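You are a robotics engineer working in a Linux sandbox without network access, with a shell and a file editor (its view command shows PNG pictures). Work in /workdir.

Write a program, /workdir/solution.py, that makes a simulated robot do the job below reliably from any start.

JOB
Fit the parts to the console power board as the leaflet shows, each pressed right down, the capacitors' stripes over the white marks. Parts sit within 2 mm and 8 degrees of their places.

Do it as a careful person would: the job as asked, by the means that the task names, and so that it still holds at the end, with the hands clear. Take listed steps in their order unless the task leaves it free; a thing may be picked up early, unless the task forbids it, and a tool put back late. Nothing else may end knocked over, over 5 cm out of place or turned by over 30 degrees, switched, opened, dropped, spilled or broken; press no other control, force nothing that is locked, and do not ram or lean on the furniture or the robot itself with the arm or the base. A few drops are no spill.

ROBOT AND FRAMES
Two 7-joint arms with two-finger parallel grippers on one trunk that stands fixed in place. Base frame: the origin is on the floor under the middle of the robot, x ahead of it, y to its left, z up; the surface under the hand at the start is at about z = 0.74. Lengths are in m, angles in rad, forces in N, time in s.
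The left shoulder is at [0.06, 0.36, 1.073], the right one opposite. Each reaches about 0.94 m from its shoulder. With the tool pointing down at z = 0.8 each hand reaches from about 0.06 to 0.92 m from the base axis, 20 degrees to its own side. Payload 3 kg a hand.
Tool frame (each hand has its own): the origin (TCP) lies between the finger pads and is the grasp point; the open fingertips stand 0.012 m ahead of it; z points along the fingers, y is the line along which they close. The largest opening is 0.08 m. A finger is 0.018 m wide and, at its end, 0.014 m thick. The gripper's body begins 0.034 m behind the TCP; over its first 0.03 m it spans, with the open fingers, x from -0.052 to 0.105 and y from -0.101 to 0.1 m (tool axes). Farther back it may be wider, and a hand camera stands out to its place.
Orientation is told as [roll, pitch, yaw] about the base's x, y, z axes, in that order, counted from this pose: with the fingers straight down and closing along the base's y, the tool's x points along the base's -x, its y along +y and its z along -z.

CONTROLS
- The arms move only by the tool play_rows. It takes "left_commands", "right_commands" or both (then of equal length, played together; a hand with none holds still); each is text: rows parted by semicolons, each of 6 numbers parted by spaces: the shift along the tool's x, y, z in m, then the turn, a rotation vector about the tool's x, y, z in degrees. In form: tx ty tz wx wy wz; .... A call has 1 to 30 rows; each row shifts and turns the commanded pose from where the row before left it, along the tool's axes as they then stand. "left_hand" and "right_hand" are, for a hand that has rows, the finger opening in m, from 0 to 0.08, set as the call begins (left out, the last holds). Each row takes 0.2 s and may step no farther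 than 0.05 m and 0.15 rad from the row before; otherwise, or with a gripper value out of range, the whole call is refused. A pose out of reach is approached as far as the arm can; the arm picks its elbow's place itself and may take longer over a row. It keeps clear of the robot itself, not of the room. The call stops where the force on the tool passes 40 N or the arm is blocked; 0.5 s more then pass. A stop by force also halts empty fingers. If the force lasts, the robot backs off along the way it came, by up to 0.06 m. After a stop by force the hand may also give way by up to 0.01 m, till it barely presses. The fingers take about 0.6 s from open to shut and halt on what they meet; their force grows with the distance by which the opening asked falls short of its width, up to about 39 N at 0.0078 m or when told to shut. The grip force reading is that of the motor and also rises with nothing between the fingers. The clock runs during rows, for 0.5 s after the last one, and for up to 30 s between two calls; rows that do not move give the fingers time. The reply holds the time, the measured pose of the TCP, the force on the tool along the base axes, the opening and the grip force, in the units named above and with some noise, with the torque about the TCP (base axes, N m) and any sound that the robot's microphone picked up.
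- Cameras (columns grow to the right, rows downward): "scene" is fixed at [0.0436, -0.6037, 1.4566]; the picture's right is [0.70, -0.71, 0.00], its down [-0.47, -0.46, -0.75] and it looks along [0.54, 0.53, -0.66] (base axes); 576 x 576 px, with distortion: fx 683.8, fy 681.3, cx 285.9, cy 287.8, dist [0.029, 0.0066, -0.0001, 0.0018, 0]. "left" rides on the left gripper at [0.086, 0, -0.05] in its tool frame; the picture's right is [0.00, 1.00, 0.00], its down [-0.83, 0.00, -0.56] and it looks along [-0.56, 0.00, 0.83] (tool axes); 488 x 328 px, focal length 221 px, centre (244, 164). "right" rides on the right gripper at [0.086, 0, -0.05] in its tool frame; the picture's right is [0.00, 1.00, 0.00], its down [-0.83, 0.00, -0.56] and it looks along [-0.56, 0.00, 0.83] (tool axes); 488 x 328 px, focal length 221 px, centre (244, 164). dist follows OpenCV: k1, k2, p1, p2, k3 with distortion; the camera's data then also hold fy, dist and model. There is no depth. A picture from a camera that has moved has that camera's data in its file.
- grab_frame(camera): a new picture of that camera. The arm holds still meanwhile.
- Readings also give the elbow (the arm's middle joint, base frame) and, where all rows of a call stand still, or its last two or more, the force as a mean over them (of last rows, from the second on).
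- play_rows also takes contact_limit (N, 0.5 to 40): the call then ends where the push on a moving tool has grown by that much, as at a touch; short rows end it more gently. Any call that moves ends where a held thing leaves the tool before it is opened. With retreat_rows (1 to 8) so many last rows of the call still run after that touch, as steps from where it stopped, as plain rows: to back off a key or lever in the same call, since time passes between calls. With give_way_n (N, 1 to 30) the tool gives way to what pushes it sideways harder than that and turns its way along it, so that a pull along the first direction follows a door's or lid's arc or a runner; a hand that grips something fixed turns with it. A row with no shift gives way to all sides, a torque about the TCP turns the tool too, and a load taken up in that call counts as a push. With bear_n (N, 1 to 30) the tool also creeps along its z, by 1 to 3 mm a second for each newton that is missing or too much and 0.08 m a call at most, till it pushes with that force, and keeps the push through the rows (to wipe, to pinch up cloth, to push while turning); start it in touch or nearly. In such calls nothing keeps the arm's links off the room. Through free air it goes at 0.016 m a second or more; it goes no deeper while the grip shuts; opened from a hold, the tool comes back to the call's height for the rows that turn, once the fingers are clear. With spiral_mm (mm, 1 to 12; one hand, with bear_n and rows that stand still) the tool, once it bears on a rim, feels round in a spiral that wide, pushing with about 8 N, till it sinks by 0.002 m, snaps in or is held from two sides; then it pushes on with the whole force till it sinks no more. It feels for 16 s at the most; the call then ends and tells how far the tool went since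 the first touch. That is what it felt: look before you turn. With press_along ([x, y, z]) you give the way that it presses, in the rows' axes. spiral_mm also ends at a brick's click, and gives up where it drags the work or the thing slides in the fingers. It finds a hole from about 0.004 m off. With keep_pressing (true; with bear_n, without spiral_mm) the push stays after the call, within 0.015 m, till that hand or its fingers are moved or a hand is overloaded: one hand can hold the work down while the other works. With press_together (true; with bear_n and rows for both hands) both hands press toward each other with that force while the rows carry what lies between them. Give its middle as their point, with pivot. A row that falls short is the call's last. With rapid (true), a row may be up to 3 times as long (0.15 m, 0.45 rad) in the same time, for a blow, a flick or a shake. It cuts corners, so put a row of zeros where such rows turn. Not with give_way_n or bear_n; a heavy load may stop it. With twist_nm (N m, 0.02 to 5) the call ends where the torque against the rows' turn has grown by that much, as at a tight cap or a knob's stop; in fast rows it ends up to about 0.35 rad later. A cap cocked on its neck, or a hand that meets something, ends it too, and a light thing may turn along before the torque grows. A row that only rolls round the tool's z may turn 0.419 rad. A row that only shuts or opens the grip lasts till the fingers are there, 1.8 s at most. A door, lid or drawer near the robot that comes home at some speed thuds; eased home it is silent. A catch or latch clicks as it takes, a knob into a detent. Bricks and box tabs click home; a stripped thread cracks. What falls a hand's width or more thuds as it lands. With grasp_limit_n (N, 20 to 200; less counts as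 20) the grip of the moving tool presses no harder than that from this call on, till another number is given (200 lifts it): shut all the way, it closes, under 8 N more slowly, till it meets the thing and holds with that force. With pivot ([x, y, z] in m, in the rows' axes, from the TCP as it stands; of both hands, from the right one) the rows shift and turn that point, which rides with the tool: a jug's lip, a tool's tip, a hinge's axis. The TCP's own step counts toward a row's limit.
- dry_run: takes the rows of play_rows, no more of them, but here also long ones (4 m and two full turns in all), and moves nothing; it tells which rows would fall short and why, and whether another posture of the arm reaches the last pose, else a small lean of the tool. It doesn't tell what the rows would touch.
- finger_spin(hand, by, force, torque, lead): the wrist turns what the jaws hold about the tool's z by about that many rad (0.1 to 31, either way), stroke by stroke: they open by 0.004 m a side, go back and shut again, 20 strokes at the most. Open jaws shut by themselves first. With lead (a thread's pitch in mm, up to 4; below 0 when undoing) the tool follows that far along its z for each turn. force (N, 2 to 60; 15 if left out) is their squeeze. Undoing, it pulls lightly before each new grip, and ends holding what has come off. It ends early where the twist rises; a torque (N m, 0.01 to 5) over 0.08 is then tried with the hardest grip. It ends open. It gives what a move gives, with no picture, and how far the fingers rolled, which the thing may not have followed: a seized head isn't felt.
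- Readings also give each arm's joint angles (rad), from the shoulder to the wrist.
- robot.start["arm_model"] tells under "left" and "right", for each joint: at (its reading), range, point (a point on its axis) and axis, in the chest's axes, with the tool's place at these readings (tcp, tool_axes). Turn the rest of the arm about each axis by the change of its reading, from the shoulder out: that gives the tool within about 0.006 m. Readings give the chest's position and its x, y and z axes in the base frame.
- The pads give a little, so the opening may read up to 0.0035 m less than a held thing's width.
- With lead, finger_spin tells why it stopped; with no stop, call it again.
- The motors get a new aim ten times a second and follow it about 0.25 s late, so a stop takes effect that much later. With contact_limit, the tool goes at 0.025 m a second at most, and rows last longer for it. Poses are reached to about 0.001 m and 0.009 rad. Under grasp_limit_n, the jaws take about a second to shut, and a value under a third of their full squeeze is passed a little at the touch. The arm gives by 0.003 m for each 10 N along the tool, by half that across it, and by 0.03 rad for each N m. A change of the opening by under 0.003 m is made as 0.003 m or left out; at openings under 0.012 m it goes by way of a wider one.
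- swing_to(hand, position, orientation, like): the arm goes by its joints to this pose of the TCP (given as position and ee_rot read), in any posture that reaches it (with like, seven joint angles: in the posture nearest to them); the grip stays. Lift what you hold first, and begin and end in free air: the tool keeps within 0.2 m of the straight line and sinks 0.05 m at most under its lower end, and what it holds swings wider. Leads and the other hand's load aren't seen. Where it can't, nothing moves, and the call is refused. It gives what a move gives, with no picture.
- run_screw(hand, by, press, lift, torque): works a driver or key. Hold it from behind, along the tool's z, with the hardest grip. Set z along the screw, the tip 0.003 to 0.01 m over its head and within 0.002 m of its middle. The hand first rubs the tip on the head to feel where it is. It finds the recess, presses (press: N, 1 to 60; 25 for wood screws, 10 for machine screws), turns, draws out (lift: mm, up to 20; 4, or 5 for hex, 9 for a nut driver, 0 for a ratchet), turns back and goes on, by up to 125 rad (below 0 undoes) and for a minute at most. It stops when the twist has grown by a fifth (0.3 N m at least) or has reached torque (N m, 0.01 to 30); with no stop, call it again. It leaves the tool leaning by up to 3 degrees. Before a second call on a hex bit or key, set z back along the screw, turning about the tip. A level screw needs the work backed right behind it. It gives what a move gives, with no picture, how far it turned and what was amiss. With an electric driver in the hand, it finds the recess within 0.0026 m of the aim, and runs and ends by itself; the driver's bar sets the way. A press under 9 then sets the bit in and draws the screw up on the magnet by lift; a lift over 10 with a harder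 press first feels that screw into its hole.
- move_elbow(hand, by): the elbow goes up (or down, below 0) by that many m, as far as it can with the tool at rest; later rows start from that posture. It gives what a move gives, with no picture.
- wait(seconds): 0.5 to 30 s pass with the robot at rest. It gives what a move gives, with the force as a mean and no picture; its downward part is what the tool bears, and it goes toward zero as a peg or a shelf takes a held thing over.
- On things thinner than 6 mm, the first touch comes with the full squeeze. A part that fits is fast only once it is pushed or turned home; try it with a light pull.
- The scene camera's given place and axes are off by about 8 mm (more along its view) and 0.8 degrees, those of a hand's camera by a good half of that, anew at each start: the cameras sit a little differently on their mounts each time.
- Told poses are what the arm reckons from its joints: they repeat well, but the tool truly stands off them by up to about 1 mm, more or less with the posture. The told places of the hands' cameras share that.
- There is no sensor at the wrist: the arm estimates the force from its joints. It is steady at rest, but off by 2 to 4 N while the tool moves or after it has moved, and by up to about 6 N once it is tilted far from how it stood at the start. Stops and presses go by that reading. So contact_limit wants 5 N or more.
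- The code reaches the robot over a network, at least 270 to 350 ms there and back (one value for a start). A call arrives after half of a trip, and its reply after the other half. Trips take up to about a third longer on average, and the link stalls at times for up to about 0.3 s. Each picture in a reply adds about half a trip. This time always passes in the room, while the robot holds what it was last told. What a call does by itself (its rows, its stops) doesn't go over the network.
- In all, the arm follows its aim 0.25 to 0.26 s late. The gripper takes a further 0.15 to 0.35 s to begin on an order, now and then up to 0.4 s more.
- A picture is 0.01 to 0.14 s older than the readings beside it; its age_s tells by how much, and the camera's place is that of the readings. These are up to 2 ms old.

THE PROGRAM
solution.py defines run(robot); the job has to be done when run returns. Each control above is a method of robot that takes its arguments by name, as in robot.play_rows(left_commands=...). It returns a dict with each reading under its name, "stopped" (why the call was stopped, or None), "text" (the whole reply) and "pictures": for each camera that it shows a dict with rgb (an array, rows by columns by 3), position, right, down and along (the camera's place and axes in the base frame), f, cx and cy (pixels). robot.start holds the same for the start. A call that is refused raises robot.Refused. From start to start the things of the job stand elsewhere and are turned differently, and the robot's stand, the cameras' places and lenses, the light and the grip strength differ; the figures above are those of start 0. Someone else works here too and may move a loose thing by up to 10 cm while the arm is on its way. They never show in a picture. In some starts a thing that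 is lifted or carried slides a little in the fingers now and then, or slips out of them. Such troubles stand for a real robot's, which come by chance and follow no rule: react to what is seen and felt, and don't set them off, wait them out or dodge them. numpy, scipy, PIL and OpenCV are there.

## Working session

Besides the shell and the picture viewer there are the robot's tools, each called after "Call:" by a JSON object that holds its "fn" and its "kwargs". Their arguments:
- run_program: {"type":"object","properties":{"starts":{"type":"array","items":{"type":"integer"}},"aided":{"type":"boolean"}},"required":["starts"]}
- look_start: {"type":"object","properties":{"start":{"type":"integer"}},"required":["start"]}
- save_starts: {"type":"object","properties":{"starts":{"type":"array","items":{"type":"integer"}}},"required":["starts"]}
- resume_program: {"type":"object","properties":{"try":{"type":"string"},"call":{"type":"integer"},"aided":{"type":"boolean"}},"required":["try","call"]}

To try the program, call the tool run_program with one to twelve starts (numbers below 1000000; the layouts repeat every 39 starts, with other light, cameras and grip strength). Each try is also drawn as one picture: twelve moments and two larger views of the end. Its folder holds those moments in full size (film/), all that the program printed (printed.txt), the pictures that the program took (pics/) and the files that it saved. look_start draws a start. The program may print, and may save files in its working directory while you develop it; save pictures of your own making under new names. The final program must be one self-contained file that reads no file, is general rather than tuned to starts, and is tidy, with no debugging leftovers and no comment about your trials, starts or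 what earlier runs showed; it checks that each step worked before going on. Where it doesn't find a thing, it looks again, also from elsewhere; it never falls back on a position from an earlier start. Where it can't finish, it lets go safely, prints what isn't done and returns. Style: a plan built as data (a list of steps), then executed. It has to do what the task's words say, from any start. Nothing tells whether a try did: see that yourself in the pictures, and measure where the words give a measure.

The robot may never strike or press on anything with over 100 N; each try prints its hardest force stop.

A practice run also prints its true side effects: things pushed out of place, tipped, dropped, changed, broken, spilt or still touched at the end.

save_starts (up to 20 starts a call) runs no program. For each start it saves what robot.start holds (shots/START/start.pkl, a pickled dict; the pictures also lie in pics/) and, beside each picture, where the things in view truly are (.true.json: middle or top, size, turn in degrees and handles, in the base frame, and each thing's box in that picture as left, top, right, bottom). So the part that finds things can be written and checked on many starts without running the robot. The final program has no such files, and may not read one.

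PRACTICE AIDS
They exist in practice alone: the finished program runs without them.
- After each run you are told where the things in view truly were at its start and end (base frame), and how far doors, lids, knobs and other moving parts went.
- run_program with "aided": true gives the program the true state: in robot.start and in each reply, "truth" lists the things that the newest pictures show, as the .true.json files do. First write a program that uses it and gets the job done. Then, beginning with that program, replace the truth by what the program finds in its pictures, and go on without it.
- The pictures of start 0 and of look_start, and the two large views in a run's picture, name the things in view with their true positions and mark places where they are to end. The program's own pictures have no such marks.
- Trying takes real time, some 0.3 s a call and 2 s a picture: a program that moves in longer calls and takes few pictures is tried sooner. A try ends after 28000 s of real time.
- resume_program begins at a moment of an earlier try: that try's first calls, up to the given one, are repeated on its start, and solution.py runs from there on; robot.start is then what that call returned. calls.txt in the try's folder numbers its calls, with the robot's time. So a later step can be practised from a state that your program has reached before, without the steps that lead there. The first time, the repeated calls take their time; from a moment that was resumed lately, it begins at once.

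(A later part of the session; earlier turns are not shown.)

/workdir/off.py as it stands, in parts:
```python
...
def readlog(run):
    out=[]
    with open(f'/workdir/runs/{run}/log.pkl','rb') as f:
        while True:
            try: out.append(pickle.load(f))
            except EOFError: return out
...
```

```bash
cd /workdir && cat src/65_arms.py src/80_work.py src/99_run.py
```

```text
# --------------------------------------------------------------------------------------- arms

OPEN = 0.08
CAMERA_PLACE = np.array([0.086, 0.0, -0.05])
CAMERA_AXIS = np.array([-0.5625, 0.0, 0.8268])


class Trouble(Exception):
    """A step did not go as planned."""


class NoWay(Trouble):
    """There is no clear path that the arm can follow."""


class Chain:
    """The joints of one arm, to tell beforehand what it can reach."""

    def __init__(self, model, chest):
        self.zero = np.array(model["at"])
        self.low, self.high = np.transpose(model["range"])
        self.low[3] = 0.5
        self.points = apply(chest, model["point"])
        self.axes = np.array(model["axis"]) @ chest[:3, :3].T
        self.axes /= np.linalg.norm(self.axes, axis=1, keepdims=True)
        self.home = chest @ pose(model["tcp"], frame(model["tool_axes"][2], model["tool_axes"][0]))

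    def forward(self, joints):
        """The tool's pose and its Jacobian."""
        R, shift = np.eye(3), np.zeros(3)
        axes, points = np.empty((2, 7, 3))
        for i, angle in enumerate(joints - self.zero):
            axes[i], points[i] = R @ self.axes[i], R @ self.points[i] + shift
            R = R @ cv2.Rodrigues(self.axes[i] * angle)[0]
            shift = points[i] - R @ self.points[i]
        T = pose(shift, R) @ self.home
        return T, np.vstack([np.cross(axes, T[:3, 3] - points).T, axes.T])

    def follow(self, joints, path):
        """The joint angles at the end of a path of poses, or None if the arm cannot follow it."""
        for goal in path:
            for _ in range(8):
                T, J = self.forward(joints)
                error = np.r_[goal[:3, 3] - T[:3, 3], cv2.Rodrigues(goal[:3, :3] @ T[:3, :3].T)[0].ravel()]
                if np.linalg.norm(error) < 4e-3:
                    break
                ease = np.clip(np.minimum(joints - self.low, self.high - joints) / 0.4, 0.15, 1)
                pull = -0.15 * joints * (np.arange(7) == 2)
                step = pull + ease * (J.T @ np.linalg.solve((J * ease) @ J.T + 2e-4 * np.eye(6), error - J @ pull))
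                joints = np.clip(joints + step / max(1, np.abs(step).max() / 0.5), self.low + 0.06, self.high - 0.06)
            else:
                return None
        return joints

    def strain(self, joints):
        """From 0 in an easy posture to about 1 at the end of a joint's range."""
        room = np.minimum(joints - self.low, self.high - joints) / np.r_[np.full(6, 0.5), 0.25]
        return np.sum(np.clip(1 - room, 0, 1) ** 2) + max(0.0, abs(joints[2]) - 0.8)


def yaw_and_lean(T):
    """A tool's orientation as a turn about the vertical (degrees) and a lean (rotation vector)."""
    axis = np.cross(-Z, T[:3, 2])
    lean = axis * np.arctan2(np.linalg.norm(axis), -T[2, 2]) / max(np.linalg.norm(axis), 1e-9)
    level = cv2.Rodrigues(-lean)[0] @ T[:3, :3] @ FINGERS_DOWN
    return np.degrees(np.arctan2(level[1, 0], level[0, 0])), lean


def nearest_turn(angle, near):
    return near + (angle - near + 180) % 360 - 180


def yaw_change(start, goal):
    return nearest_turn(yaw_and_lean(goal)[0] - yaw_and_lean(start)[0], 0)


def straight(start, goal, stride=0.035, twist=7.0):
    """Poses along the straight way to a goal, the start left out."""
    count = int(max(1, np.ceil(distance(start, goal) / stride), np.ceil(angle_between(start, goal) / twist)))
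    return [between(start, goal, (i + 1) / count) for i in range(count)]


def sweep(start, goal, yaw, stride=0.035, twist=7.0):
    """Poses along the straight way to a goal on which the tool turns by that many degrees about the vertical."""
    (first, lean), (_, last_lean) = yaw_and_lean(start), yaw_and_lean(goal)
    turning = np.hypot(yaw, np.degrees(np.linalg.norm(last_lean - lean)))
    count = int(max(1, np.ceil(distance(start, goal) / stride), np.ceil(turning / twist)))
    return [pose(start[:3, 3] + share * (goal[:3, 3] - start[:3, 3]),
                 cv2.Rodrigues(lean + share * (last_lean - lean))[0] @ pointing(first + share * yaw))
            for share in np.arange(1, count + 1) / count]


class Arm:
    """One arm: its newest readings, its aim, its camera's calibration and what it holds."""

    def __init__(self, hand, start):
        self.hand = hand
        self.side = SIDE[hand]
        self.chain = Chain(start["arm_model"][hand], pose(start["chest position"], np.transpose(start["chest axes"])))
        self.park = pose((0.50, 0.45 * self.side, 1.01), pointing())
        self.offset = np.zeros(3)   # of the tool from where the readings put it
        self.card = None
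        self.load = None            # the part that it holds, posed in the tool frame
        self.span = OPEN            # the opening at which the fingers met that part
        self.misses = 0             # moves that went wrong since it took that part
        self.mishaps = []           # poses at which a move went wrong
        self.read(start)
        self.aim = self.tool
        picture = start["pictures"][hand]
        self.eye = inverse(self.tool) @ pose(picture["position"], frame(picture["along"], picture["right"]))
        self.rest = self.chain.follow(self.joints, straight(self.tool, self.park))

    def read(self, reply):
        rotation = Rotation.from_euler("xyz", reply[f"{self.hand}_ee_rot"]).as_matrix() @ FINGERS_DOWN
        self.tool = pose(reply[f"{self.hand}_position"] + self.offset, rotation)
        self.joints = np.array(reply[f"{self.hand}_joint angles"])
        self.opening = reply[f"{self.hand}_opening"]
        self.force = np.array(reply[f"{self.hand}_contact_force"])

    def solids(self):
        """The hand with its load, in the tool frame."""
        hand = HAND_BODY + finger_solids(self.opening)
        return hand + part_solids(self.load.name).at(self.load.pose) if self.load else hand

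    def bearing(self, T):
        x, y, _ = T[:3, 3] - self.chain.points[0]
        return np.degrees(np.arctan2(y, x))

    def ways_round(self, joints, start, goal):
        """The turns about the vertical by which the tool can get to a goal, easiest first: (strain, degrees, joints)."""
        short, ways = yaw_change(start, goal), []
        for yaw in (short, short - np.copysign(360, short)):
            wrist = joints[6] + self.side * np.radians(yaw - self.bearing(goal) + self.bearing(start))
            if self.chain.low[6] - 0.8 < wrist < self.chain.high[6] + 0.8:
                end = self.chain.follow(joints, sweep(start, goal, yaw, 0.12, 25))
                ways += [] if end is None else [(self.chain.strain(end), yaw, end)]
        return sorted(ways, key=lambda way: way[0] + 0.0005 * abs(way[1]))

    def strain_at(self, goal):
        """How awkward a pose is for this arm; infinite if it is out of reach or too far on the other's side."""
        across = -self.side * apply(goal, -0.1 * Z)[1]
        if across > 0.22:
            return np.inf
        joints = self.rest.copy()
        joints[0] -= self.side * np.radians(self.bearing(goal) - self.bearing(self.park))
        ways = self.ways_round(joints, self.chain.forward(joints)[0], goal)
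        return ways[0][0] + 2 * max(0.0, across) if ways else np.inf

    def bad_luck(self, goal):
        """How often something went wrong at about this pose."""
        return sum(distance(T, goal) < 0.075 and angle_between(T, goal) < 11 for T in self.mishaps)

    def rows(self, path):
        """A path from the present aim in the robot's notation."""
        steps = (to_vector(inverse(last) @ goal) for last, goal in zip([self.aim, *path], path))
        text = "; ".join(" ".join(f"{value:.6f}" for value in (*step[:3], *np.degrees(step[3:]))) for step in steps)
        return {f"{self.hand}_commands": text}


class Rig:
    """The robot: moves along lists of poses, works the fingers and takes pictures."""

    def __init__(self, robot):
        self.robot = robot
        self.arms = {hand: Arm(hand, robot.start) for hand in HANDS}
        self.missing = None         # the name of a part that went missing, and where it was last known to be

    def other(self, arm):
        return self.arms[OTHER[arm.hand]]

    def take(self, reply):
        for arm in self.arms.values():
            arm.read(reply)
            if distance(arm.tool, arm.aim) > 6 * MM or angle_between(arm.tool, arm.aim) > 2.5:
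                arm.aim = arm.tool
        for arm in self.arms.values():
            if arm.load and arm.opening < 0.5 * arm.span:
                self.missing = arm.load.name, arm.tool[:3, 3]
                arm.load, arm.aim = None, arm.tool
                raise Trouble(f"the part slipped out of the {arm.hand} hand")
        return reply

    def play(self, arm, path, opening=None, **options):
        """Send the tool through the poses, one row each, and return the last reply."""
        if opening is not None:
            options[f"{arm.hand}_hand"] = float(np.clip(opening, 0, OPEN))
        for first in range(0, len(path), 30):
            rows, arm.aim = arm.rows(path[first:first + 30]), path[first:first + 30][-1]
            try:
                reply = self.take(self.robot.play_rows(**rows, **options))
            except self.robot.Refused as refusal:
                arm.aim = arm.tool
                raise Trouble(f"the robot refused a move: {refusal}") from refusal
            if reply["stopped"] or "bear_n" in options or arm.aim is arm.tool:
                arm.aim = arm.tool
                break
        return reply

    def can_follow(self, arm, path):
        text = self.robot.dry_run(**arm.rows(path[::-int(np.ceil(len(path) / 30))][::-1]))["text"]
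        if text != "every row is in reach": trace("  dry:", text[text.find("("):][:150])  # DBG
        return "would" not in text

    def unwind(self, arm):
        """Swing an arm that stands in free air into its easy posture at its parking place."""
        if np.abs(arm.joints - arm.rest).max() > 0.35:
            with suppress(self.robot.Refused):
                self.take(self.robot.swing_to(hand=arm.hand, position=list(arm.park[:3, 3]), orientation=[0, 0, 0],
                                              like=list(arm.rest)))
                arm.aim = arm.tool

    def move(self, arm, path, opening=None, **options):
        """Follow a path through free air and make sure that the tool got to its end."""
        reply = self.play(arm, [*path, path[-1]], opening, **options)
        if reply["stopped"]:
            raise Trouble(f"the {arm.hand} arm was stopped: {reply['stopped']}")
        if distance(arm.tool, path[-1]) > 6 * MM or angle_between(arm.tool, path[-1]) > 2.5:
            raise Trouble(f"the {arm.hand} arm fell short of its goal")

    def slide(self, arm, goal, stride=0.01, **options):
        self.move(arm, straight(arm.aim, goal, stride), **options)

    def settle(self, arm, goal):
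        """Take out what friction in the joints has left between the tool and a pose close by."""
        for _ in range(2):
            if distance(arm.tool, goal) > 0.6 * MM or angle_between(arm.tool, goal) > 0.5:
                before = to_vector(inverse(goal) @ arm.tool)  # DBG
                arm.aim = arm.tool
                self.play(arm, [goal])
                trace("    settle", before * [1e3, 1e3, 1e3, 57, 57, 57], to_vector(inverse(goal) @ arm.tool) * [1e3, 1e3, 1e3, 57, 57, 57])  # DBG

    def grip(self, arm, opening):
        """Set the fingers and wait until they are there."""
        self.play(arm, [arm.aim] * 5, opening)

    def look(self, arm, even_out=True):
        picture = self.robot.grab_frame(camera=arm.hand)["pictures"][arm.hand]
        view = View(arm.hand, picture["rgb"], np.array([picture["f"], picture["cx"], picture["cy"]]),
                    arm.tool @ arm.eye, arm.tool, arm.opening)
        view.hidden = finger_nearness(view, view.tool, view.opening)
        if arm.card is not None:
            view.colours = balanced(view.rgb, arm.card, even_out)
        return view


def viewpoint(target, away, rotation):
    """The tool pose, so turned, at which its camera looks straight at a point from that far away."""
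    return pose(target - rotation @ (CAMERA_PLACE + away * CAMERA_AXIS), rotation)

# ----------------------------------------------------------------------- travelling and looking

# Views of the board for calibrating a camera: pitch and yaw of the tool, and distance.
CALIBRATION_VIEWS = ((0, 0, 0.21), (12, 70, 0.17), (5, 0, 0.14), (12, -70, 0.17), (25, 0, 0.19))
# Views that cover the table: camera place beside the tray's middle, pitch of the tool.
SURVEY_VIEWS = {
    "left": ((0.0, 0.0, 12), (-0.17, 0.0, 12), (-0.34, 0.02, 12), (-0.34, -0.13, 25), (-0.17, -0.13, 25)),
    "right": ((0.0, -0.13, 25), (0.17, -0.13, 25), (0.34, -0.13, 25), (0.34, 0.02, 12), (0.17, 0.0, 12)),
}
TABLE_REGION = ((0.0, 0.04), (0.456, 0.22))
FINGER_BIAS = np.array([0.9, 0.0, -0.1]) * MM


class Worker:
    """Moves the hands about the bench without touching anything, and keeps track of what is on it."""

    def __init__(self, robot):
        self.rig = Rig(robot)
        self.arms = list(self.rig.arms.values())
        self.bench = None
        self.errand = None          # the arm that travelled last, and its goal
        self.setbacks = 0           # moves that went wrong on the way to the present footprint

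    def route(self, arm, goal, opening=None):
        """A path to a pose that keeps clear of everything, or None."""
        start, body, other = arm.aim, arm.solids(), self.rig.other(arm)
        if opening is not None:
            body += finger_solids(max(opening, arm.opening), min(opening, arm.opening))
        groups = [other.solids().at(other.tool)] + ([self.bench.obstacles()] if self.bench else [])
        rooms = [np.clip(gaps(body, [start, goal], group).min() - 1 * MM, -5 * MM, 20 * MM) for group in groups]
        detours = [()]
        if self.bench:
            table, front = self.bench.tray[2, 3], self.bench.tray[0, 3] - 0.03
            for height in (table + 0.10, table + 0.17):
                up, down = (shifted(T, max(0.0, height - T[2, 3]) * Z) for T in (start, goal))
                back, forth = (shifted(T, min(0.0, front - T[0, 3]) * X) for T in (up, down))
                detours += [(down,), (up,), (up, down), (up, forth, down), (up, back, down), (up, back, forth, down)]
            out, lead = (T @ pose(-0.07 * Z) for T in (start, goal))
            hub = pose((max(0.5, front), 0.2 * arm.side, table + 0.22), pointing())
            detours += [(out,), (lead,), (out, lead), (hub,), (hub, lead), (out, hub), (out, hub, lead), (up, hub, down)]
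        tried = set()
        for share, corners in itertools.product((1.0, 0.4), detours):
            path, joints, last = [], arm.joints, start
            for corner in (*corners, goal):
                if distance(last, corner) < 1e-6 and angle_between(last, corner) < 0.01:
                    continue
                plain = [(0, yaw_change(last, corner), joints)] if share < 1 else []
                for _, yaw, joints in arm.ways_round(joints, last, corner) or plain:
                    fine = sweep(last, corner, yaw, 0.012, 6)
                    if all(gaps(body, fine, group).min() >= min(room, share * room) for group, room in zip(groups, rooms)):
                        path += [*sweep(last, corner, yaw), corner]
                        last = corner
                        break
                else:
                    break
            else:
                path = path[:-1] or [goal]
                outline = np.round(path, 3).tobytes()
                if outline not in tried and self.rig.can_follow(arm, path):
                    return path
                tried.add(outline)
        return None

    def go(self, arm, goal, opening=None):
        """Travel to a pose in free air; the other hand, if empty, first gets out of the way."""
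        other = self.rig.other(arm)
        if not other.load and (other.side * (other.tool[1, 3] - goal[1, 3]) < 0.36 or other.side * other.tool[1, 3] < 0.2):
            self.park(other)
        if abs(arm.joints[2]) > (1.5 if arm.load else 1.1):
            self.park(arm)
        try:
            self.travel(arm, goal, opening)
        except NoWay:
            if distance(arm.tool, arm.park) < 0.02:
                raise
            self.park(arm)
            self.travel(arm, goal, opening)

    def park(self, arm):
        try:
            if distance(arm.tool, arm.park) > 0.02:
                self.travel(arm, arm.park, None if arm.load else OPEN)
        except NoWay:
            self.back_off(arm)
        self.rig.unwind(arm)

    def back_off(self, arm):
        """Take a hand whose joints are near their ends up and to its own side, as far as they let it go."""
        (x, y, z), upright = arm.aim[:3, 3], pointing(yaw_and_lean(arm.aim)[0])
        for (aside, lift), rotation in itertools.product(((0.16, 0.12), (0.08, 0.12), (0.0, 0.1)), (upright, arm.aim[:3, :3])):
            with suppress(NoWay):
                return self.travel(arm, pose((min(x, 0.5), y + arm.side * aside, np.clip(z + lift, 0.93, 1.05)), rotation))
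        raise NoWay(f"the {arm.hand} hand cannot get away")

    def travel(self, arm, goal, opening=None):
        self.errand = arm, goal
        path = self.route(arm, goal, opening)
        if path is None:
            raise NoWay(f"no clear way for the {arm.hand} hand")
        self.rig.move(arm, path, opening)

    def recover(self):
        """Get both hands up into free air."""
        for arm in self.arms:
            if self.bench and gaps(arm.solids(), arm.tool, self.bench.obstacles())[0] < 10 * MM:
                with suppress(Trouble):
                    self.rig.play(arm, straight(arm.aim, shifted(arm.aim, 0.05 * Z), 0.01))

    def look_from(self, arm, goal):
        """A picture from a pose, or None if the hand cannot get there."""
        if np.isinf(arm.strain_at(goal)):
            return None
        if self.bench and gaps(arm.solids() + finger_solids(OPEN), goal, self.bench.obstacles())[0] < 12 * MM:
            return None
        load = arm.load
        try:
            self.go(arm, goal, None if load else OPEN)
        except Trouble as trouble:
            trace("  no view:", trouble)  # DBG
            if arm.load is not load:
                raise
            self.recover()
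            return None
        return self.rig.look(arm)

    def look_around(self, arm, point, yaw, distances, count=2):
        """Pictures of a point from different sides, as near to either side of this yaw as there is room."""
        views, sights = [], []
        first = 1 if nearest_turn(yaw_and_lean(arm.aim)[0], yaw) > yaw else -1
        offsets = (55, -55, 30, -30, 90, -90, 0, 130, -130, 180)
        viewers = [arm] if arm.load else [arm, self.rig.other(arm)]
        for apart, viewer, away, aside, offset in itertools.product((27, 15), viewers, distances, (0, 0.4, -0.4), offsets):
            rotation = pointing(yaw + first * offset + 17 * (self.setbacks % 4))
            goal = viewpoint(point + aside * away * rotation[:, 1], away, rotation)
            sight = apply(goal, CAMERA_PLACE) - point
            sight /= np.linalg.norm(sight)
            if len(views) == count or len(sights) == count + 3:
                break
            if all(sight @ taken < np.cos(np.radians(apart)) for taken in sights) and (view := self.look_from(viewer, goal)):
                views += self.bench.best_views([self.bench.backdrop(view)], point)
                sights.append(sight)
        return views

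    def survey(self, arm, yaw=0):
        """Pictures of this arm's half of the table."""
        views = [self.look_from(arm, viewpoint(apply(self.bench.tray, (u, v, 0.25)), 0, pointing(yaw, pitch)))
                 for u, v, pitch in SURVEY_VIEWS[arm.hand]]
        return [view for view in views if view]

    def find_board(self):
        """Search for the board, from one place after another."""
        for x, y in ((0.42, 0.0), (0.36, -0.2), (0.36, 0.2), (0.46, 0.0)):
            arm = self.rig.arms["left" if y >= 0 else "right"]
            view = self.look_from(arm, pose((x, y, 1.0), pointing()))
            if view:
                board, score = search_board(view, 0.765)
                if score > 0.35 and (sighting := sight_board(view, board)):
                    position, x_axis = sighting[2][:3, 3], sighting[2][:3, 0]
                    return pose((*position[:2], board[2, 3]), frame(Z, x_axis))
        raise Trouble("the board is nowhere to be seen")

    def get_bearings(self):
        """Find the board, calibrate the cameras on it and map the table."""
        for arm in self.arms:
            self.rig.move(arm, straight(arm.aim, shifted(arm.aim, (min(0.0, 0.45 - arm.aim[0, 3]), 0, 0.02))))
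        self.bench = Bench(self.find_board())
        board = self.bench.board
        close, wide = [], []
        for arm in self.arms:
            close += [self.look_from(arm, viewpoint(apply(board, (0, -0.01, 0)), away, pointing(yaw, pitch)))
                      for pitch, yaw, away in CALIBRATION_VIEWS]
            wide += self.survey(arm)
        self.take_stock([view for view in close if view], wide)

    def take_stock(self, close, wide):
        board = self.bench.board
        sightings = [(view, *sighting[:2]) for view in close + wide[::3] if (sighting := sight_board(view, board))]
        for arm in self.arms:
            if sum(view.hand == arm.hand for view, _, _ in sightings) < 2:
                raise Trouble(f"the {arm.hand} camera did not make out the board")
            arm.card = mat_colour([view for view in close + wide if view.hand == arm.hand])
            _state["cards"][arm.hand] = arm.card  # DBG
        for view in close + wide:
            view.colours = balanced(view.rgb, self.rig.arms[view.hand].card, True)
        fingers, told = {}, {arm.hand: arm.eye for arm in self.arms}
        for _ in range(2):
            board, eyes, offsets = calibrate(sightings, board, told, fingers)
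            fingers = fingers or {hand: grasp_point([view for view in close if view.hand == hand], eyes[hand]) for hand in HANDS}
        for arm in self.arms:
            arm.eye, arm.offset = eyes[arm.hand], offsets[arm.hand]
            arm.tool = arm.aim = shifted(arm.tool, arm.offset)
        for view in close + wide:
            view.tool = shifted(view.tool, offsets[view.hand])
            view.camera = view.tool @ eyes[view.hand]
            view.hidden = finger_nearness(view, view.tool, view.opening)
        trace("board", board[:3, 3] * 1e3, np.degrees(to_vector(board)[3:]), len(sightings), [(to_vector(inverse(told[h]) @ eyes[h]) * 1e3, offsets[h] * 1e3) for h in HANDS])  # DBG
        self.bench = Bench(pose(board[:3, 3], frame(Z, board[:3, 0])))
        self.bench.locate_tray(wide)
        self.bench.locate_leaflet(wide)
        trace("tray", to_vector(inverse(board) @ self.bench.tray) * 1e3, "leaflet", to_vector(inverse(board) @ self.bench.leaflet) * 1e3)  # DBG
        self.bench.discover([self.bench.backdrop(view) for view in close + wide], *TABLE_REGION)


def grasp_point(views, eye):
    """Where a hand's fingers show its grasp point to be, in the frame of its camera."""
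    seen = []
    for view in views:
        bare = replace(view, camera=eye, hidden=np.zeros_like(view.hidden))
        T, _ = fit_shape(finger_shape(view.opening), np.eye(4), [bare], (3, 3, 3, 0.01, 0.01, 0.01), stages=(2, 2, 1, 1, 0, 0))
        seen.append(apply(inverse(eye) @ T, -FINGER_BIAS))
    return np.median(seen, 0)


# ----------------------------------------------------------------------------------- the plan

PLAN = [
    ("get_bearings",),
    ("fit", "J2"), ("fit", "J1"),
    ("fit", "C1"), ("fit", "RV1"),
    ("fit", "D1"),
    ("fit", "L1"),
    ("fit", "T1"),
    ("fit", "C5"), ("fit", "C4"), ("fit", "C6"),
    ("fit", "Q1"),
    ("fit", "C2"), ("fit", "C3"),
    ("stand_clear",),
]


def run(robot):
    fitter = Fitter(robot)
    try:
        for skill, *arguments in PLAN:
            getattr(fitter, skill)(*arguments)
    except Trouble as trouble:
        left = [place for skill, *places in PLAN for place in places if not fitter.bench or place not in fitter.bench.fitted]
        print(f"Stopped, as {trouble}. Not fitted: {', '.join(left) or 'nothing'}.")
        with suppress(Trouble):
            fitter.stand_clear()
        trace("GAVE UP", trouble)  # DBG
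```

```bash
cd /workdir && export OMP_NUM_THREADS=1 OPENBLAS_NUM_THREADS=1; cat tr.sh rt.sh c.py pv.py; ls runs | tail -15; ./tr.sh 027_start72 480 45
```

```text
#!/bin/sh
# tr.sh RUN [from] [count]
grep -v -E "spot|^  |^$" /workdir/runs/$1/trace.txt | sed -e 's/np.float64//g; s/array//g; s/ cpu[0-9]*//; s/  */ /g' | awk -v f=${2:-0} '{split(substr($1,2),a," "); if (a[1]+0>=f) print}' | head -${3:-40} | cut -c1-170
#!/bin/sh
# troubles of runs
for d in runs/$1*; do echo "== $d $(tail -1 $d/trace.txt | cut -c1-30)"; grep -E "TROUBLE|GAVE|search|combed|\] push|inspect|Error|no view|board again|pressed again|clear away|\]   or .*True" $d/trace.txt | sed -E 's/np.float64//g; s/array//g; s/ [0-9]+s cpu[0-9]*//; s/([0-9])\.[0-9]{3,}/\1/g; s/  +/ /g' | cut -c1-${2:-100} | uniq -f1 | head -${3:-25}; done
import sys
from off import *
run=sys.argv[1]; a,b=int(sys.argv[2]),int(sys.argv[3])
L=readlog(run)
for i in range(a,min(b+1,len(L))):
    n,args,r=L[i]
    if n in('dry_run',): continue
    o={k:(v if not k.endswith('commands') else f"{len(v.split(';'))}rows") for k,v in args.items()}
    h='left' if any(k.startswith('left') for k in args) or args.get('hand')=='left' else 'right'
    s=f"{i} {n} {o}"
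    if h+'_position' in r:
        s+=f" | p {np.round(np.array(r[h+'_position'])*1e3,1)} f {r[h+'_contact_force']} op {r[h+'_opening']*1e3:.1f} st={r.get('stopped')}"
        t=r['text']; k=t.find('time:')
        if k>0: s+=' TEXT '+t[:k][:400].replace('\n',' ')
        if 'sound' in t: s+=' SND '+t[t.find('sound'):][:100].replace('\n',' ')
    print(s)
# pv.py RUN call...: show the pictures of these calls (or the next picture after)
from off import *
L=readlog(sys.argv[1]); ims=[]
for c in map(int,sys.argv[2:]):
    while L[c][0]!='grab_frame': c+=1
    cam=L[c][1]['camera']; im=cv2.imdecode(L[c][2]['pictures'][cam]['rgb'],1)[...,::-1]
    im=cv2.rotate((255*(im/255.)**0.8).astype(np.uint8),cv2.ROTATE_180); cv2.putText(im,f'{c} {cam}',(3,14),0,0.5,(0,255,255)); ims.append(im)
sheet(ims,2 if len(ims)<5 else 3)
024_start33
025_start7
026_start68
027_start107
027_start124
027_start39
027_start40
027_start41
027_start42
027_start44
027_start48
027_start72
027_start82
027_start86
027_start98
[481 808s] spin 256 154 40 had 69 now 171
[481 808s] ends 256 66 had 171 now 270
[481 808s] measure [-3.85 -2.01 0.98] [ 0.85 -0.86 -2.02] 128 0.42
[481 808s] hand over [ 0. 0. 25.] [-1. 0. 0.] 0.94
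[485 815s] settle [-0.91 -0.83 -0.32 0.02 -0.21 0.36] [ 0.4 -0.21 0.13 0.08 0.15 -0.01]
[486 817s] close in [ 0.26 -0.28 0.5 ]
[487 818s] settle [ 0.26 -0.28 0.5 0.08 0.15 -0.01] [ 0.34 -0.03 -1.39 -0.09 -0.16 -0.3 ]
[488 819s] settle [ 0.34 -0.03 -1.39 -0.09 -0.16 -0.3 ] [ 0.11 0.22 0.38 0.08 0.15 -0.01]
[489 821s] grip 15.1 of 16.0
[497 840s] slide 0.8 [-2.42 0.43 1.32] [-0.09 2.06 -3.68] 0.49
[497 840s] mark C3 [-0.36 0.01] 0.95 0.14
[497 840s] mark Q1 [-0.27 0.07] 0.87 0.15
[497 840s] mark C6 [-0.22 0.04] 0.95 0.11
[497 840s] mark C4 [-0.17 0.05] 0.95 0.14
[497 840s] board moved [-0.24 0.05 -0.01] 4
[499 843s] settle [0.72 0.54 0.94 0. 0. 0.13] [-0.18 -0.46 -0.16 0. 0. 0.13]
[500 844s] above [-0.02 -0.16 8.76]
[501 862s] pressed [2.78 0.04 3.86] [-4.2 3.6 4.8]
[502 866s] pressed again [ 7.18 -0.46 -2.14] [-3.1 -1.7 29.2]
[503 867s] TROUBLE the right arm fell short of its goal
[504 870s] inspect [185. 40. 120.] 5
[506 874s] TROUBLE the right arm fell short of its goal
[506 874s] inspect [185. 40. 120.] 5
[514 885s] spin 150 142 46 had 171 now 88
[514 885s] ends 150 131 had 270 now 99
[514 885s] measure [ 1.77 -6.39 -40.68] [-0.53 1.85 3.66] 75 0.23
[519 896s] slide 6.1 [-4.83 -1.33 1.4 ] [ 4.15 -4.9 -34.48] 0.29
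[519 896s] mark Q1 [-7.44 5.2 ] 0.13 0.14
[519 896s] mark C6 [-1.43 -7.7 ] 0.21 0.12
[519 896s] mark C4 [0. 0.] 0.0 0.14
[525 904s] board again [-22.7 30. 0. 0. 0. 0. ]
[527 908s] TROUBLE the right arm fell short of its goal
[527 908s] set down 2.3 [ 0. -75. 8.] ((-90.0), ([ 0.87, 0. , -0. ]))
[530 920s] TROUBLE the right arm fell short of its goal
[530 920s] set down 2.3 [ 0. -75. 8.] ((-45.0), ([ 0.62, 0.62, -0. ]))
[532 928s] TROUBLE the right arm fell short of its goal
[532 928s] set down 2.3 [ 0. -75. 8.] ((180.0), ([-0. , -0.87, 0. ]))
[536 944s] reply: stopped in row 5 (right hand): the force on the tool changed by as much as was asked; the commanded pose now l []
[548 974s] TROUBLE the part is not where it was
[554 995s] TROUBLE the part is not where it was
[560 1020s] spin 248 176 177 had 0 now 72
[560 1020s] ends 248 99 had 0 now 149
[560 1020s] review small capacitor [387.72 15.92 755.88] [-1. -0.06 -0.02] 110 0.27 False 72
[560 1020s] fetch C4 0.9 right (([-7.29, -0.42, 1.13]), ([0.98, 0.06, 0.21]), (0.79), (0.03))
[566 1042s] hover [ 0.62 -0.15 -0.05] 0.1 100 0.28
```

```bash
cd /workdir && export OMP_NUM_THREADS=1 OPENBLAS_NUM_THREADS=1; python3 c.py 027_start72 497 512 | cut -c1-700; python3 pv.py 027_start72 497 509 511 514 519 522; ls runs/027_start72 runs/027_start72/film
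```

```text
497 grab_frame {'camera': 'right'}
498 play_rows {'right_commands': '3rows'} | p [550.7 -57.2 815.7] f [-1.8, 1.4, -2.1] op 15.1 st=None
499 play_rows {'right_commands': '1rows'} | p [551.6 -58.2 816.8] f [-1.9, 2.2, -1.2] op 15.1 st=None
500 play_rows {'right_commands': '4rows', 'contact_limit': 7.0} | p [551.4 -57.9 799.4] f [-1.0, 1.5, -1.5] op 15.1 st=None
501 play_rows {'right_commands': '3rows', 'bear_n': 25.0, 'spiral_mm': 4, 'press_along': [np.float64(-0.0), np.float64(-0.0), np.float64(1.0)]} | p [554.2 -57.7 794.5] f [-4.2, 3.6, 4.8] op 15.1 st=None
502 play_rows {'right_commands': '15rows', 'bear_n': 30.0, 'press_along': [np.float64(-0.020998456534033816), np.float64(0.006998399402800938), np.float64(0.9997550136053265)]} | p [558.6 -58.2 788.5] f [-3.1, -1.7, 29.2] op 15.1 st=None
503 play_rows {'right_commands': '5rows'} | p [555.3 -58.4 808.3] f [-0.4, 2.1, -1.4] op 15.1 st=None
504 play_rows {'right_commands': '6rows'} | p [556.1 -58.7 860.1] f [-0.6, -0.6, -0.3] op 15.4 st=None
506 play_rows {'right_commands': '11rows'} | p [ 517.2 -188.2  886.4] f [2.7, 2.8, -1.5] op 17.5 st=None
508 play_rows {'right_commands': '2rows'} | p [ 517.8 -187.5  883.3] f [6.5, 3.5, 9.0] op 17.3 st=None
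510 play_rows {'left_commands': '17rows', 'left_hand': 0.08} | p [536.9 -85.5 866.2] f [0.0, 4.0, 1.4] op 79.9 st=None
511 grab_frame {'camera': 'left'}
runs/027_start72:
calls.txt
film
film.png
keep.pkl
log.pkl
pics
printed.txt
solution.py
trace.txt

runs/027_start72/film:
00_0s.png
01_53s.png
02_117s.png
03_191s.png
04_298s.png
05_470s.png
06_652s.png
07_908s.png
08_1122s.png
09_1386s.png
10_1621s.png
11_1929s.png
```

View /workdir/v/a.png

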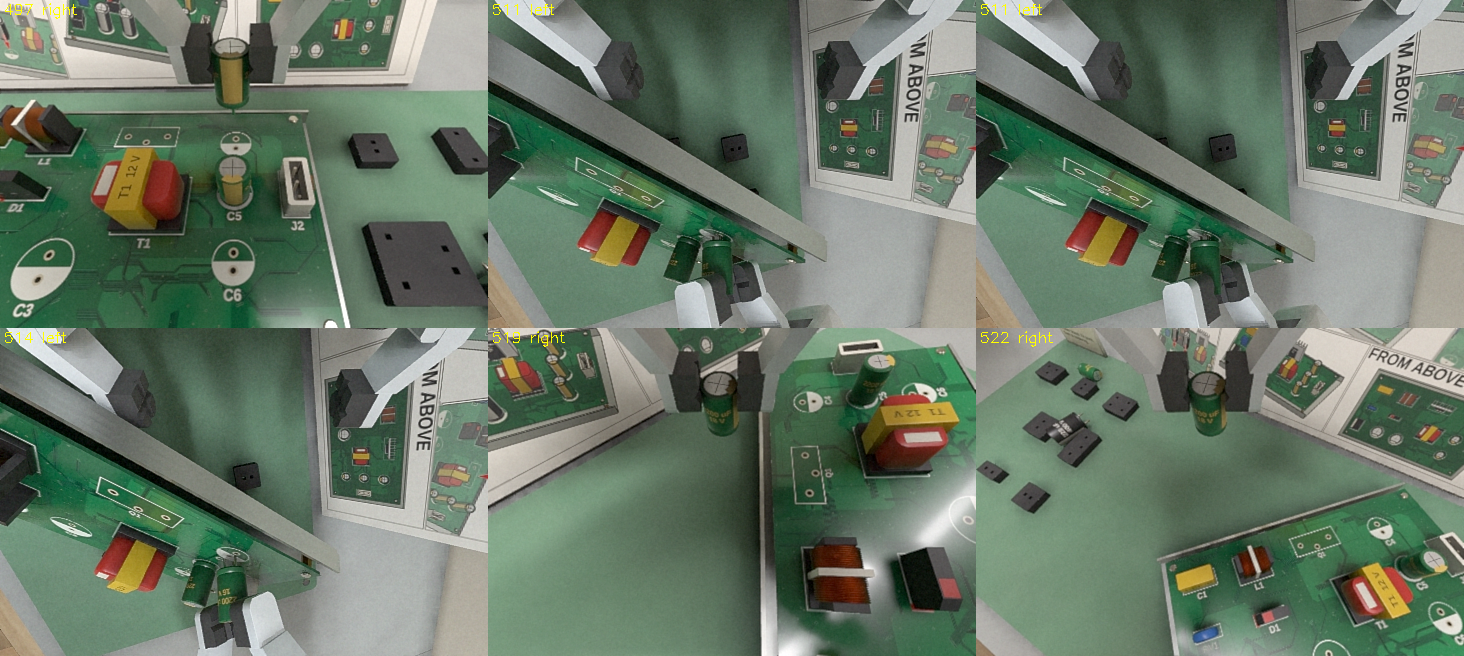

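```bash
cd /workdir && export OMP_NUM_THREADS=1 OPENBLAS_NUM_THREADS=1; cat > t70.py <<'E'
from off import *
L=readlog('027_start72')
for i in (500,501,502,503,504):
    print(i, L[i][2]['text'][:1200].replace('\n',' | ')); print()
E
python3 t70.py; cat off.py | head -60; cat harness.py
```

```text
500 time: 844.4 | left_position: [0.5003, 0.4499, 1.0102] | left_ee_rot: [0.002, 0.002, 0.0] | left_contact_force: [1.5, -0.5, 0.8] | left_torque: [0.08, 0.33, -0.05] | left_opening: 0.0799 | left_finger_force: 0.1 | left_joint angles: [-0.059, -0.215, -0.14, 2.477, -0.042, 0.88, -0.171] | left_elbow: [0.072, 0.3721, 1.3989] | right_position: [0.5514, -0.0579, 0.7994] | right_ee_rot: [0.0, 0.002, -0.003] | right_contact_force: [-1.0, 1.5, -1.5] | right_torque: [-0.09, -0.22, 0.12] | right_opening: 0.0151 | right_finger_force: 24.7 | right_joint angles: [1.15, 0.641, -0.578, 2.073, 0.616, 0.602, 0.143] | right_elbow: [0.2009, -0.1552, 1.285] | right joints allow a turn about the tool's z of: [2.269, -4.887] | chest position: [-0.0, 0.0001, 1.073] | chest axes: [[1.0, 0.0, 0.0], [0.0, 1.0, 0.0], [0.0, 0.0, 1.0]]

501 time: 861.8 | left_position: [0.5002, 0.4499, 1.0102] | left_ee_rot: [0.002, 0.002, 0.0] | left_contact_force: [2.4, 0.5, 0.7] | left_mean force: [1.8, 0.02, 0.92] | left_torque: [0.0, 0.45, -0.08] | left_opening: 0.0799 | left_finger_force: 0.0 | left_joint angles: [-0.059, -0.215, -0.14, 2.477, -0.04, 0.881, -0.171] | left_elbow: [0.072, 0.3721, 1.3989] | right_position: [0.5542, -0.0577, 0.7945] | right_ee_rot: [-0.007, 0.021, -0.088] | right_contact_force: [-4.2, 3.6, 4.8] | right_mean force: [-1.21, 1.26, 8.81] | right_torque: [-0.23, -0.04, 0.07] | right_opening: 0.0151 | right_finger_force: 25.2 | right_joint angles: [1.126, 0.658, -0.562, 2.046, 0.606, 0.628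, 0.232] | right_elbow: [0.2071, -0.1552, 1.2801] | right joints allow a turn about the tool's z of: [2.094, -4.887] | the right tool went since the first touch: [0.0024, 0.0004, -0.0029] | chest position: [-0.0001, 0.0002, 1.073] | chest axes: [[1.0, 0.0, 0.0001], [0.0, 1.0, -0.0001], [-0.0001, 0.0001, 1.0]]

502 time: 865.6 | left_position: [0.4998, 0.4498, 1.0105] | left_ee_rot: [0.002, 0.002, 0.0] | left_contact_force: [2.0, 0.9, 0.5] | left_mean force: [2.03, 0.83, 0.52] | left_torque: [-0.04, 0.37, -0.07] | left_opening: 0.0799 | left_finger_force: 0.0 | left_joint angles: [-0.059, -0.215, -0.14, 2.477, -0.04, 0.881, -0.171] | left_elbow: [0.072, 0.3721, 1.3989] | right_position: [0.5586, -0.0582, 0.7885] | right_ee_rot: [-0.005, 0.012, -0.089] | right_contact_force: [-3.1, -1.7, 29.2] | right_mean force: [-3.31, -1.09, 26.66] | right_torque: [-0.32, -0.02, 0.12] | right_opening: 0.0151 | right_finger_force: 25.4 | right_joint angles: [1.108, 0.675, -0.548, 2.033, 0.613, 0.613, 0.227] | right_elbow: [0.2109, -0.1531, 1.275] | right joints allow a turn about the tool's z of: [2.094, -4.887] | chest position: [-0.0007, -0.0, 1.0729] | chest axes: [[1.0, 0.0, 0.0006], [0.0, 1.0, 0.0], [-0.0006, 0.0, 1.0]]

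503 time: 867.4 | left_position: [0.5004, 0.4499, 1.0101] | left_ee_rot: [0.002, 0.003, 0.0] | left_contact_force: [0.6, 0.1, 0.1] | left_torque: [0.04, 0.28, -0.07] | left_opening: 0.0799 | left_finger_force: 0.0 | left_joint angles: [-0.059, -0.215, -0.14, 2.477, -0.04, 0.88, -0.171] | left_elbow: [0.072, 0.3721, 1.3989] | right_position: [0.5553, -0.0584, 0.8083] | right_ee_rot: [-0.01, 0.016, -0.089] | right_contact_force: [-0.4, 2.1, -1.4] | right_torque: [-0.21, -0.07, -0.04] | right_opening: 0.0151 | right_finger_force: 24.5 | right_joint angles: [1.134, 0.627, -0.578, 2.056, 0.569, 0.641, 0.258] | right_elbow: [0.203, -0.1599, 1.2888] | right joints allow a turn about the tool's z of: [2.094, -4.887] | chest position: [0.0003, -0.0001, 1.073] | chest axes: [[1.0, 0.0, -0.0001], [0.0, 1.0, 0.0], [0.0001, 0.0, 1.0]]

504 time: 870.2 | left_position: [0.5004, 0.4498, 1.0101] | left_ee_rot: [0.002, 0.003, 0.0] | left_contact_force: [0.5, 0.5, -0.1] | left_torque: [0.02, 0.24, -0.1] | left_opening: 0.0799 | left_finger_force: 0.0 | left_joint angles: [-0.059, -0.215, -0.14, 2.477, -0.04, 0.88, -0.171] | left_elbow: [0.072, 0.3721, 1.3989] | right_position: [0.5561, -0.0587, 0.8601] | right_ee_rot: [-0.017, 0.012, -0.084] | right_contact_force: [-0.6, -0.6, -0.3] | right_torque: [-0.26, -0.05, 0.28] | right_opening: 0.0154 | right_finger_force: 25.3 | right_joint angles: [1.189, 0.518, -0.649, 2.073, 0.464, 0.719, 0.321] | right_elbow: [0.1859, -0.1798, 1.315] | right joints allow a turn about the tool's z of: [2.094, -4.887] | chest position: [0.0003, -0.0001, 1.073] | chest axes: [[1.0, 0.0, -0.0001], [0.0, 1.0, 0.0], [0.0001, 0.0, 1.0]]

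import pickle, time, sys
from core import *
import core
np.set_printoptions(precision=2,suppress=True,linewidth=170)
def mkview(c,r):
    p=r['pictures'][c]; rd=r['read']
    R=np.column_stack([p['right'],p['down'],p['along']]); u,_,vt=np.linalg.svd(R)
    told=pose(p['position'],u@vt)
    tool=pose(rd[c+'_position'],Rotation.from_euler('xyz',rd[c+'_ee_rot']).as_matrix()@FINGERS_DOWN)
    return View(c,p['rgb'],np.array([p['f'],p['cx'],p['cy']]),told,tool,rd[c+'_opening'])
def load(run):
    L=pickle.load(open(f'/workdir/runs/{run}/log.pkl','rb'))
    return [(t,mkview(c,r),r) for t,c,r in L if c!='scene']
def calib(L,verbose=False):
    V=[v for t,v,r in L if t=='board']
    t0=time.time(); board,sc=search_board(V[0],0.765)
    if verbose: print('search',board[:3,3]*1e3,np.degrees(np.arctan2(board[1,0],board[0,0])),sc,time.time()-t0)
    S=[]
    for v in V:
        s=sight_board(v,board)
        if s: S.append((v,s[0],s[1]))
        if verbose: print(v.hand,s and (len(s[0]),s[2][:3,3]*1e3,np.std(v.project(apply(s[2],s[0]))[0]-s[1]).round(2)))
    if verbose: print(time.time()-t0)
    board,m=calibrate(S,board)
    for t,v,r in L: v.camera=v.told@m[v.hand]
    for h in HANDS:
        if any(v.hand==h for v in V):
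            card=mat_colour([v for v in V if v.hand==h])
            for t,v,r in L:
                if v.hand==h: v.colours=balanced(v.rgb,card,True)
    if verbose: print('board',board[:3,3]*1e3,np.degrees(to_vector(board)[3:]),{h:to_vector(x)*[1e3,1e3,1e3,57.3,57.3,57.3] for h,x in m.items()},time.time()-t0)
    return board,m,S
def overlay(v,items,centre,half=50,sc=4,plain=False):
    u=np.round(v.project(centre)[0]).astype(int); x0,y0=u[0]-half,u[1]-half
    M=np.array([[sc,0,(0.5-x0)*sc-0.5],[0,sc,(0.5-y0)*sc-0.5]],float)
    im=cv2.warpAffine(v.rgb,M,(2*half*sc,2*half*sc),flags=cv2.INTER_CUBIC)
    im=(255*(im/255.)**0.7).astype(np.uint8)[...,::-1].copy()
    if not plain:
      for shape,T in items:
        lab,_=draw(shape,inverse(v.camera)@T,v.lens,(x0,y0,2*half,2*half),sc)
        e=(lab!=np.roll(lab,1,0))|(lab!=np.roll(lab,1,1))
        im[e]=(0.35*im[e]+0.65*np.array((255,0,255))).astype(np.uint8)
    return cv2.rotate(im,cv2.ROTATE_180)
def sheet(ims,n,name='v/a.png'):
    ims=list(ims)
    while len(ims)%n: ims.append(np.zeros_like(ims[0]))
    cv2.imwrite('/workdir/'+name,np.vstack([np.hstack(ims[i:i+n]) for i in range(0,len(ims),n)]))
def readlog(run):
    out=[]
    with open(f'/workdir/runs/{run}/log.pkl','rb') as f:
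        while True:
            try: out.append(pickle.load(f))
            except EOFError: return out
def unpack(r):
    r=dict(r); r['pictures']={c:{**p,'rgb':cv2.imdecode(p['rgb'],1)} for c,p in r.get('pictures',{}).items()}
    return r
class Replay:
    class Refused(Exception): pass
    def __init__(s,run,strict=True):
        s.log=readlog(run); s.start=unpack(s.log[0][2]); s.i=0; s.strict=strict


# ---- development harness
import pickle as _pickle, time as _time, traceback as _traceback
np.set_printoptions(precision=2, suppress=True, linewidth=200)
_state = {"calls": 0, "t": 0.0, "rgb": {}, "cards": {}}


def trace(*words):
    with open("trace.txt", "a") as f:
        print(f"[{_state['calls']} {_state['t']:.0f}s cpu{_time.process_time():.0f}]", *words, file=f)


def keep(tag, views, **things):
    import zlib
    slim = []
    for v in views:
        d = dict(vars(v))
        d["call"] = _state["rgb"][zlib.crc32(v.rgb[::7, ::7].tobytes())]
        d["rgb"] = None
        d["even"] = float(np.std(v.colours[..., 1] / (v.rgb[..., 1] + 1e-3), where=v.rgb[..., 1] > 20)) > 1e-4
        d["card"] = _state["cards"][v.hand]
        d["colours"] = None
        d["hidden"] = v.hidden.astype(np.float16)
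        slim.append(d)
    for k, t in things.items():
        if isinstance(t, Part):
            things[k] = dict(vars(t))
        if isinstance(t, Bench):
            things[k] = {**vars(t), "loose": [dict(vars(p)) for p in t.loose]}
    with open("keep.pkl", "ab") as f:
        _pickle.dump(zlib.compress(_pickle.dumps((tag, _state["calls"], slim, things))), f)


class _Proxy:
    def __init__(self, robot):
        self._robot, self.Refused, self._log = robot, robot.Refused, open("log.pkl", "wb")
        self.start = self._keep("start", {}, robot.start)

    def _keep(self, name, args, reply):
        slim = dict(reply)
        slim["pictures"] = {c: {**p, "rgb": cv2.imencode(".png", p["rgb"])[1]} for c, p in (reply.get("pictures") or {}).items()}
        if name == "grab_frame":
            import zlib
            _state["rgb"][zlib.crc32(reply["pictures"][args["camera"]]["rgb"][::7, ::7].tobytes())] = _state["calls"]
        _pickle.dump((name, args, slim), self._log)
        self._log.flush()
        _state["t"] = reply.get("time", _state["t"])
        if reply.get("stopped") or "heard" in reply.get("text", ""):
            trace("   reply:", str(reply.get("stopped"))[:110], [l for l in reply["text"].split("\n") if "heard" in l or "went" in l])
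        return {k: v for k, v in reply.items() if k != "truth"}

    def __getattr__(self, name):
        def call(**args):
            _state["calls"] += 1
            if _state["calls"] > 1050:
                raise RuntimeError("call budget")
            try:
                return self._keep(name, args, getattr(self._robot, name)(**args))
            except self.Refused as e:
                _pickle.dump((name, args, {"refused": str(e)}), self._log)
                raise
        return call


_run = run


def run(robot):
    cv2.setNumThreads(1)
    try:
        _run(_Proxy(robot))
    except Exception:
        trace(_traceback.format_exc())
        print(_traceback.format_exc()[-100:])
    trace("end")
```

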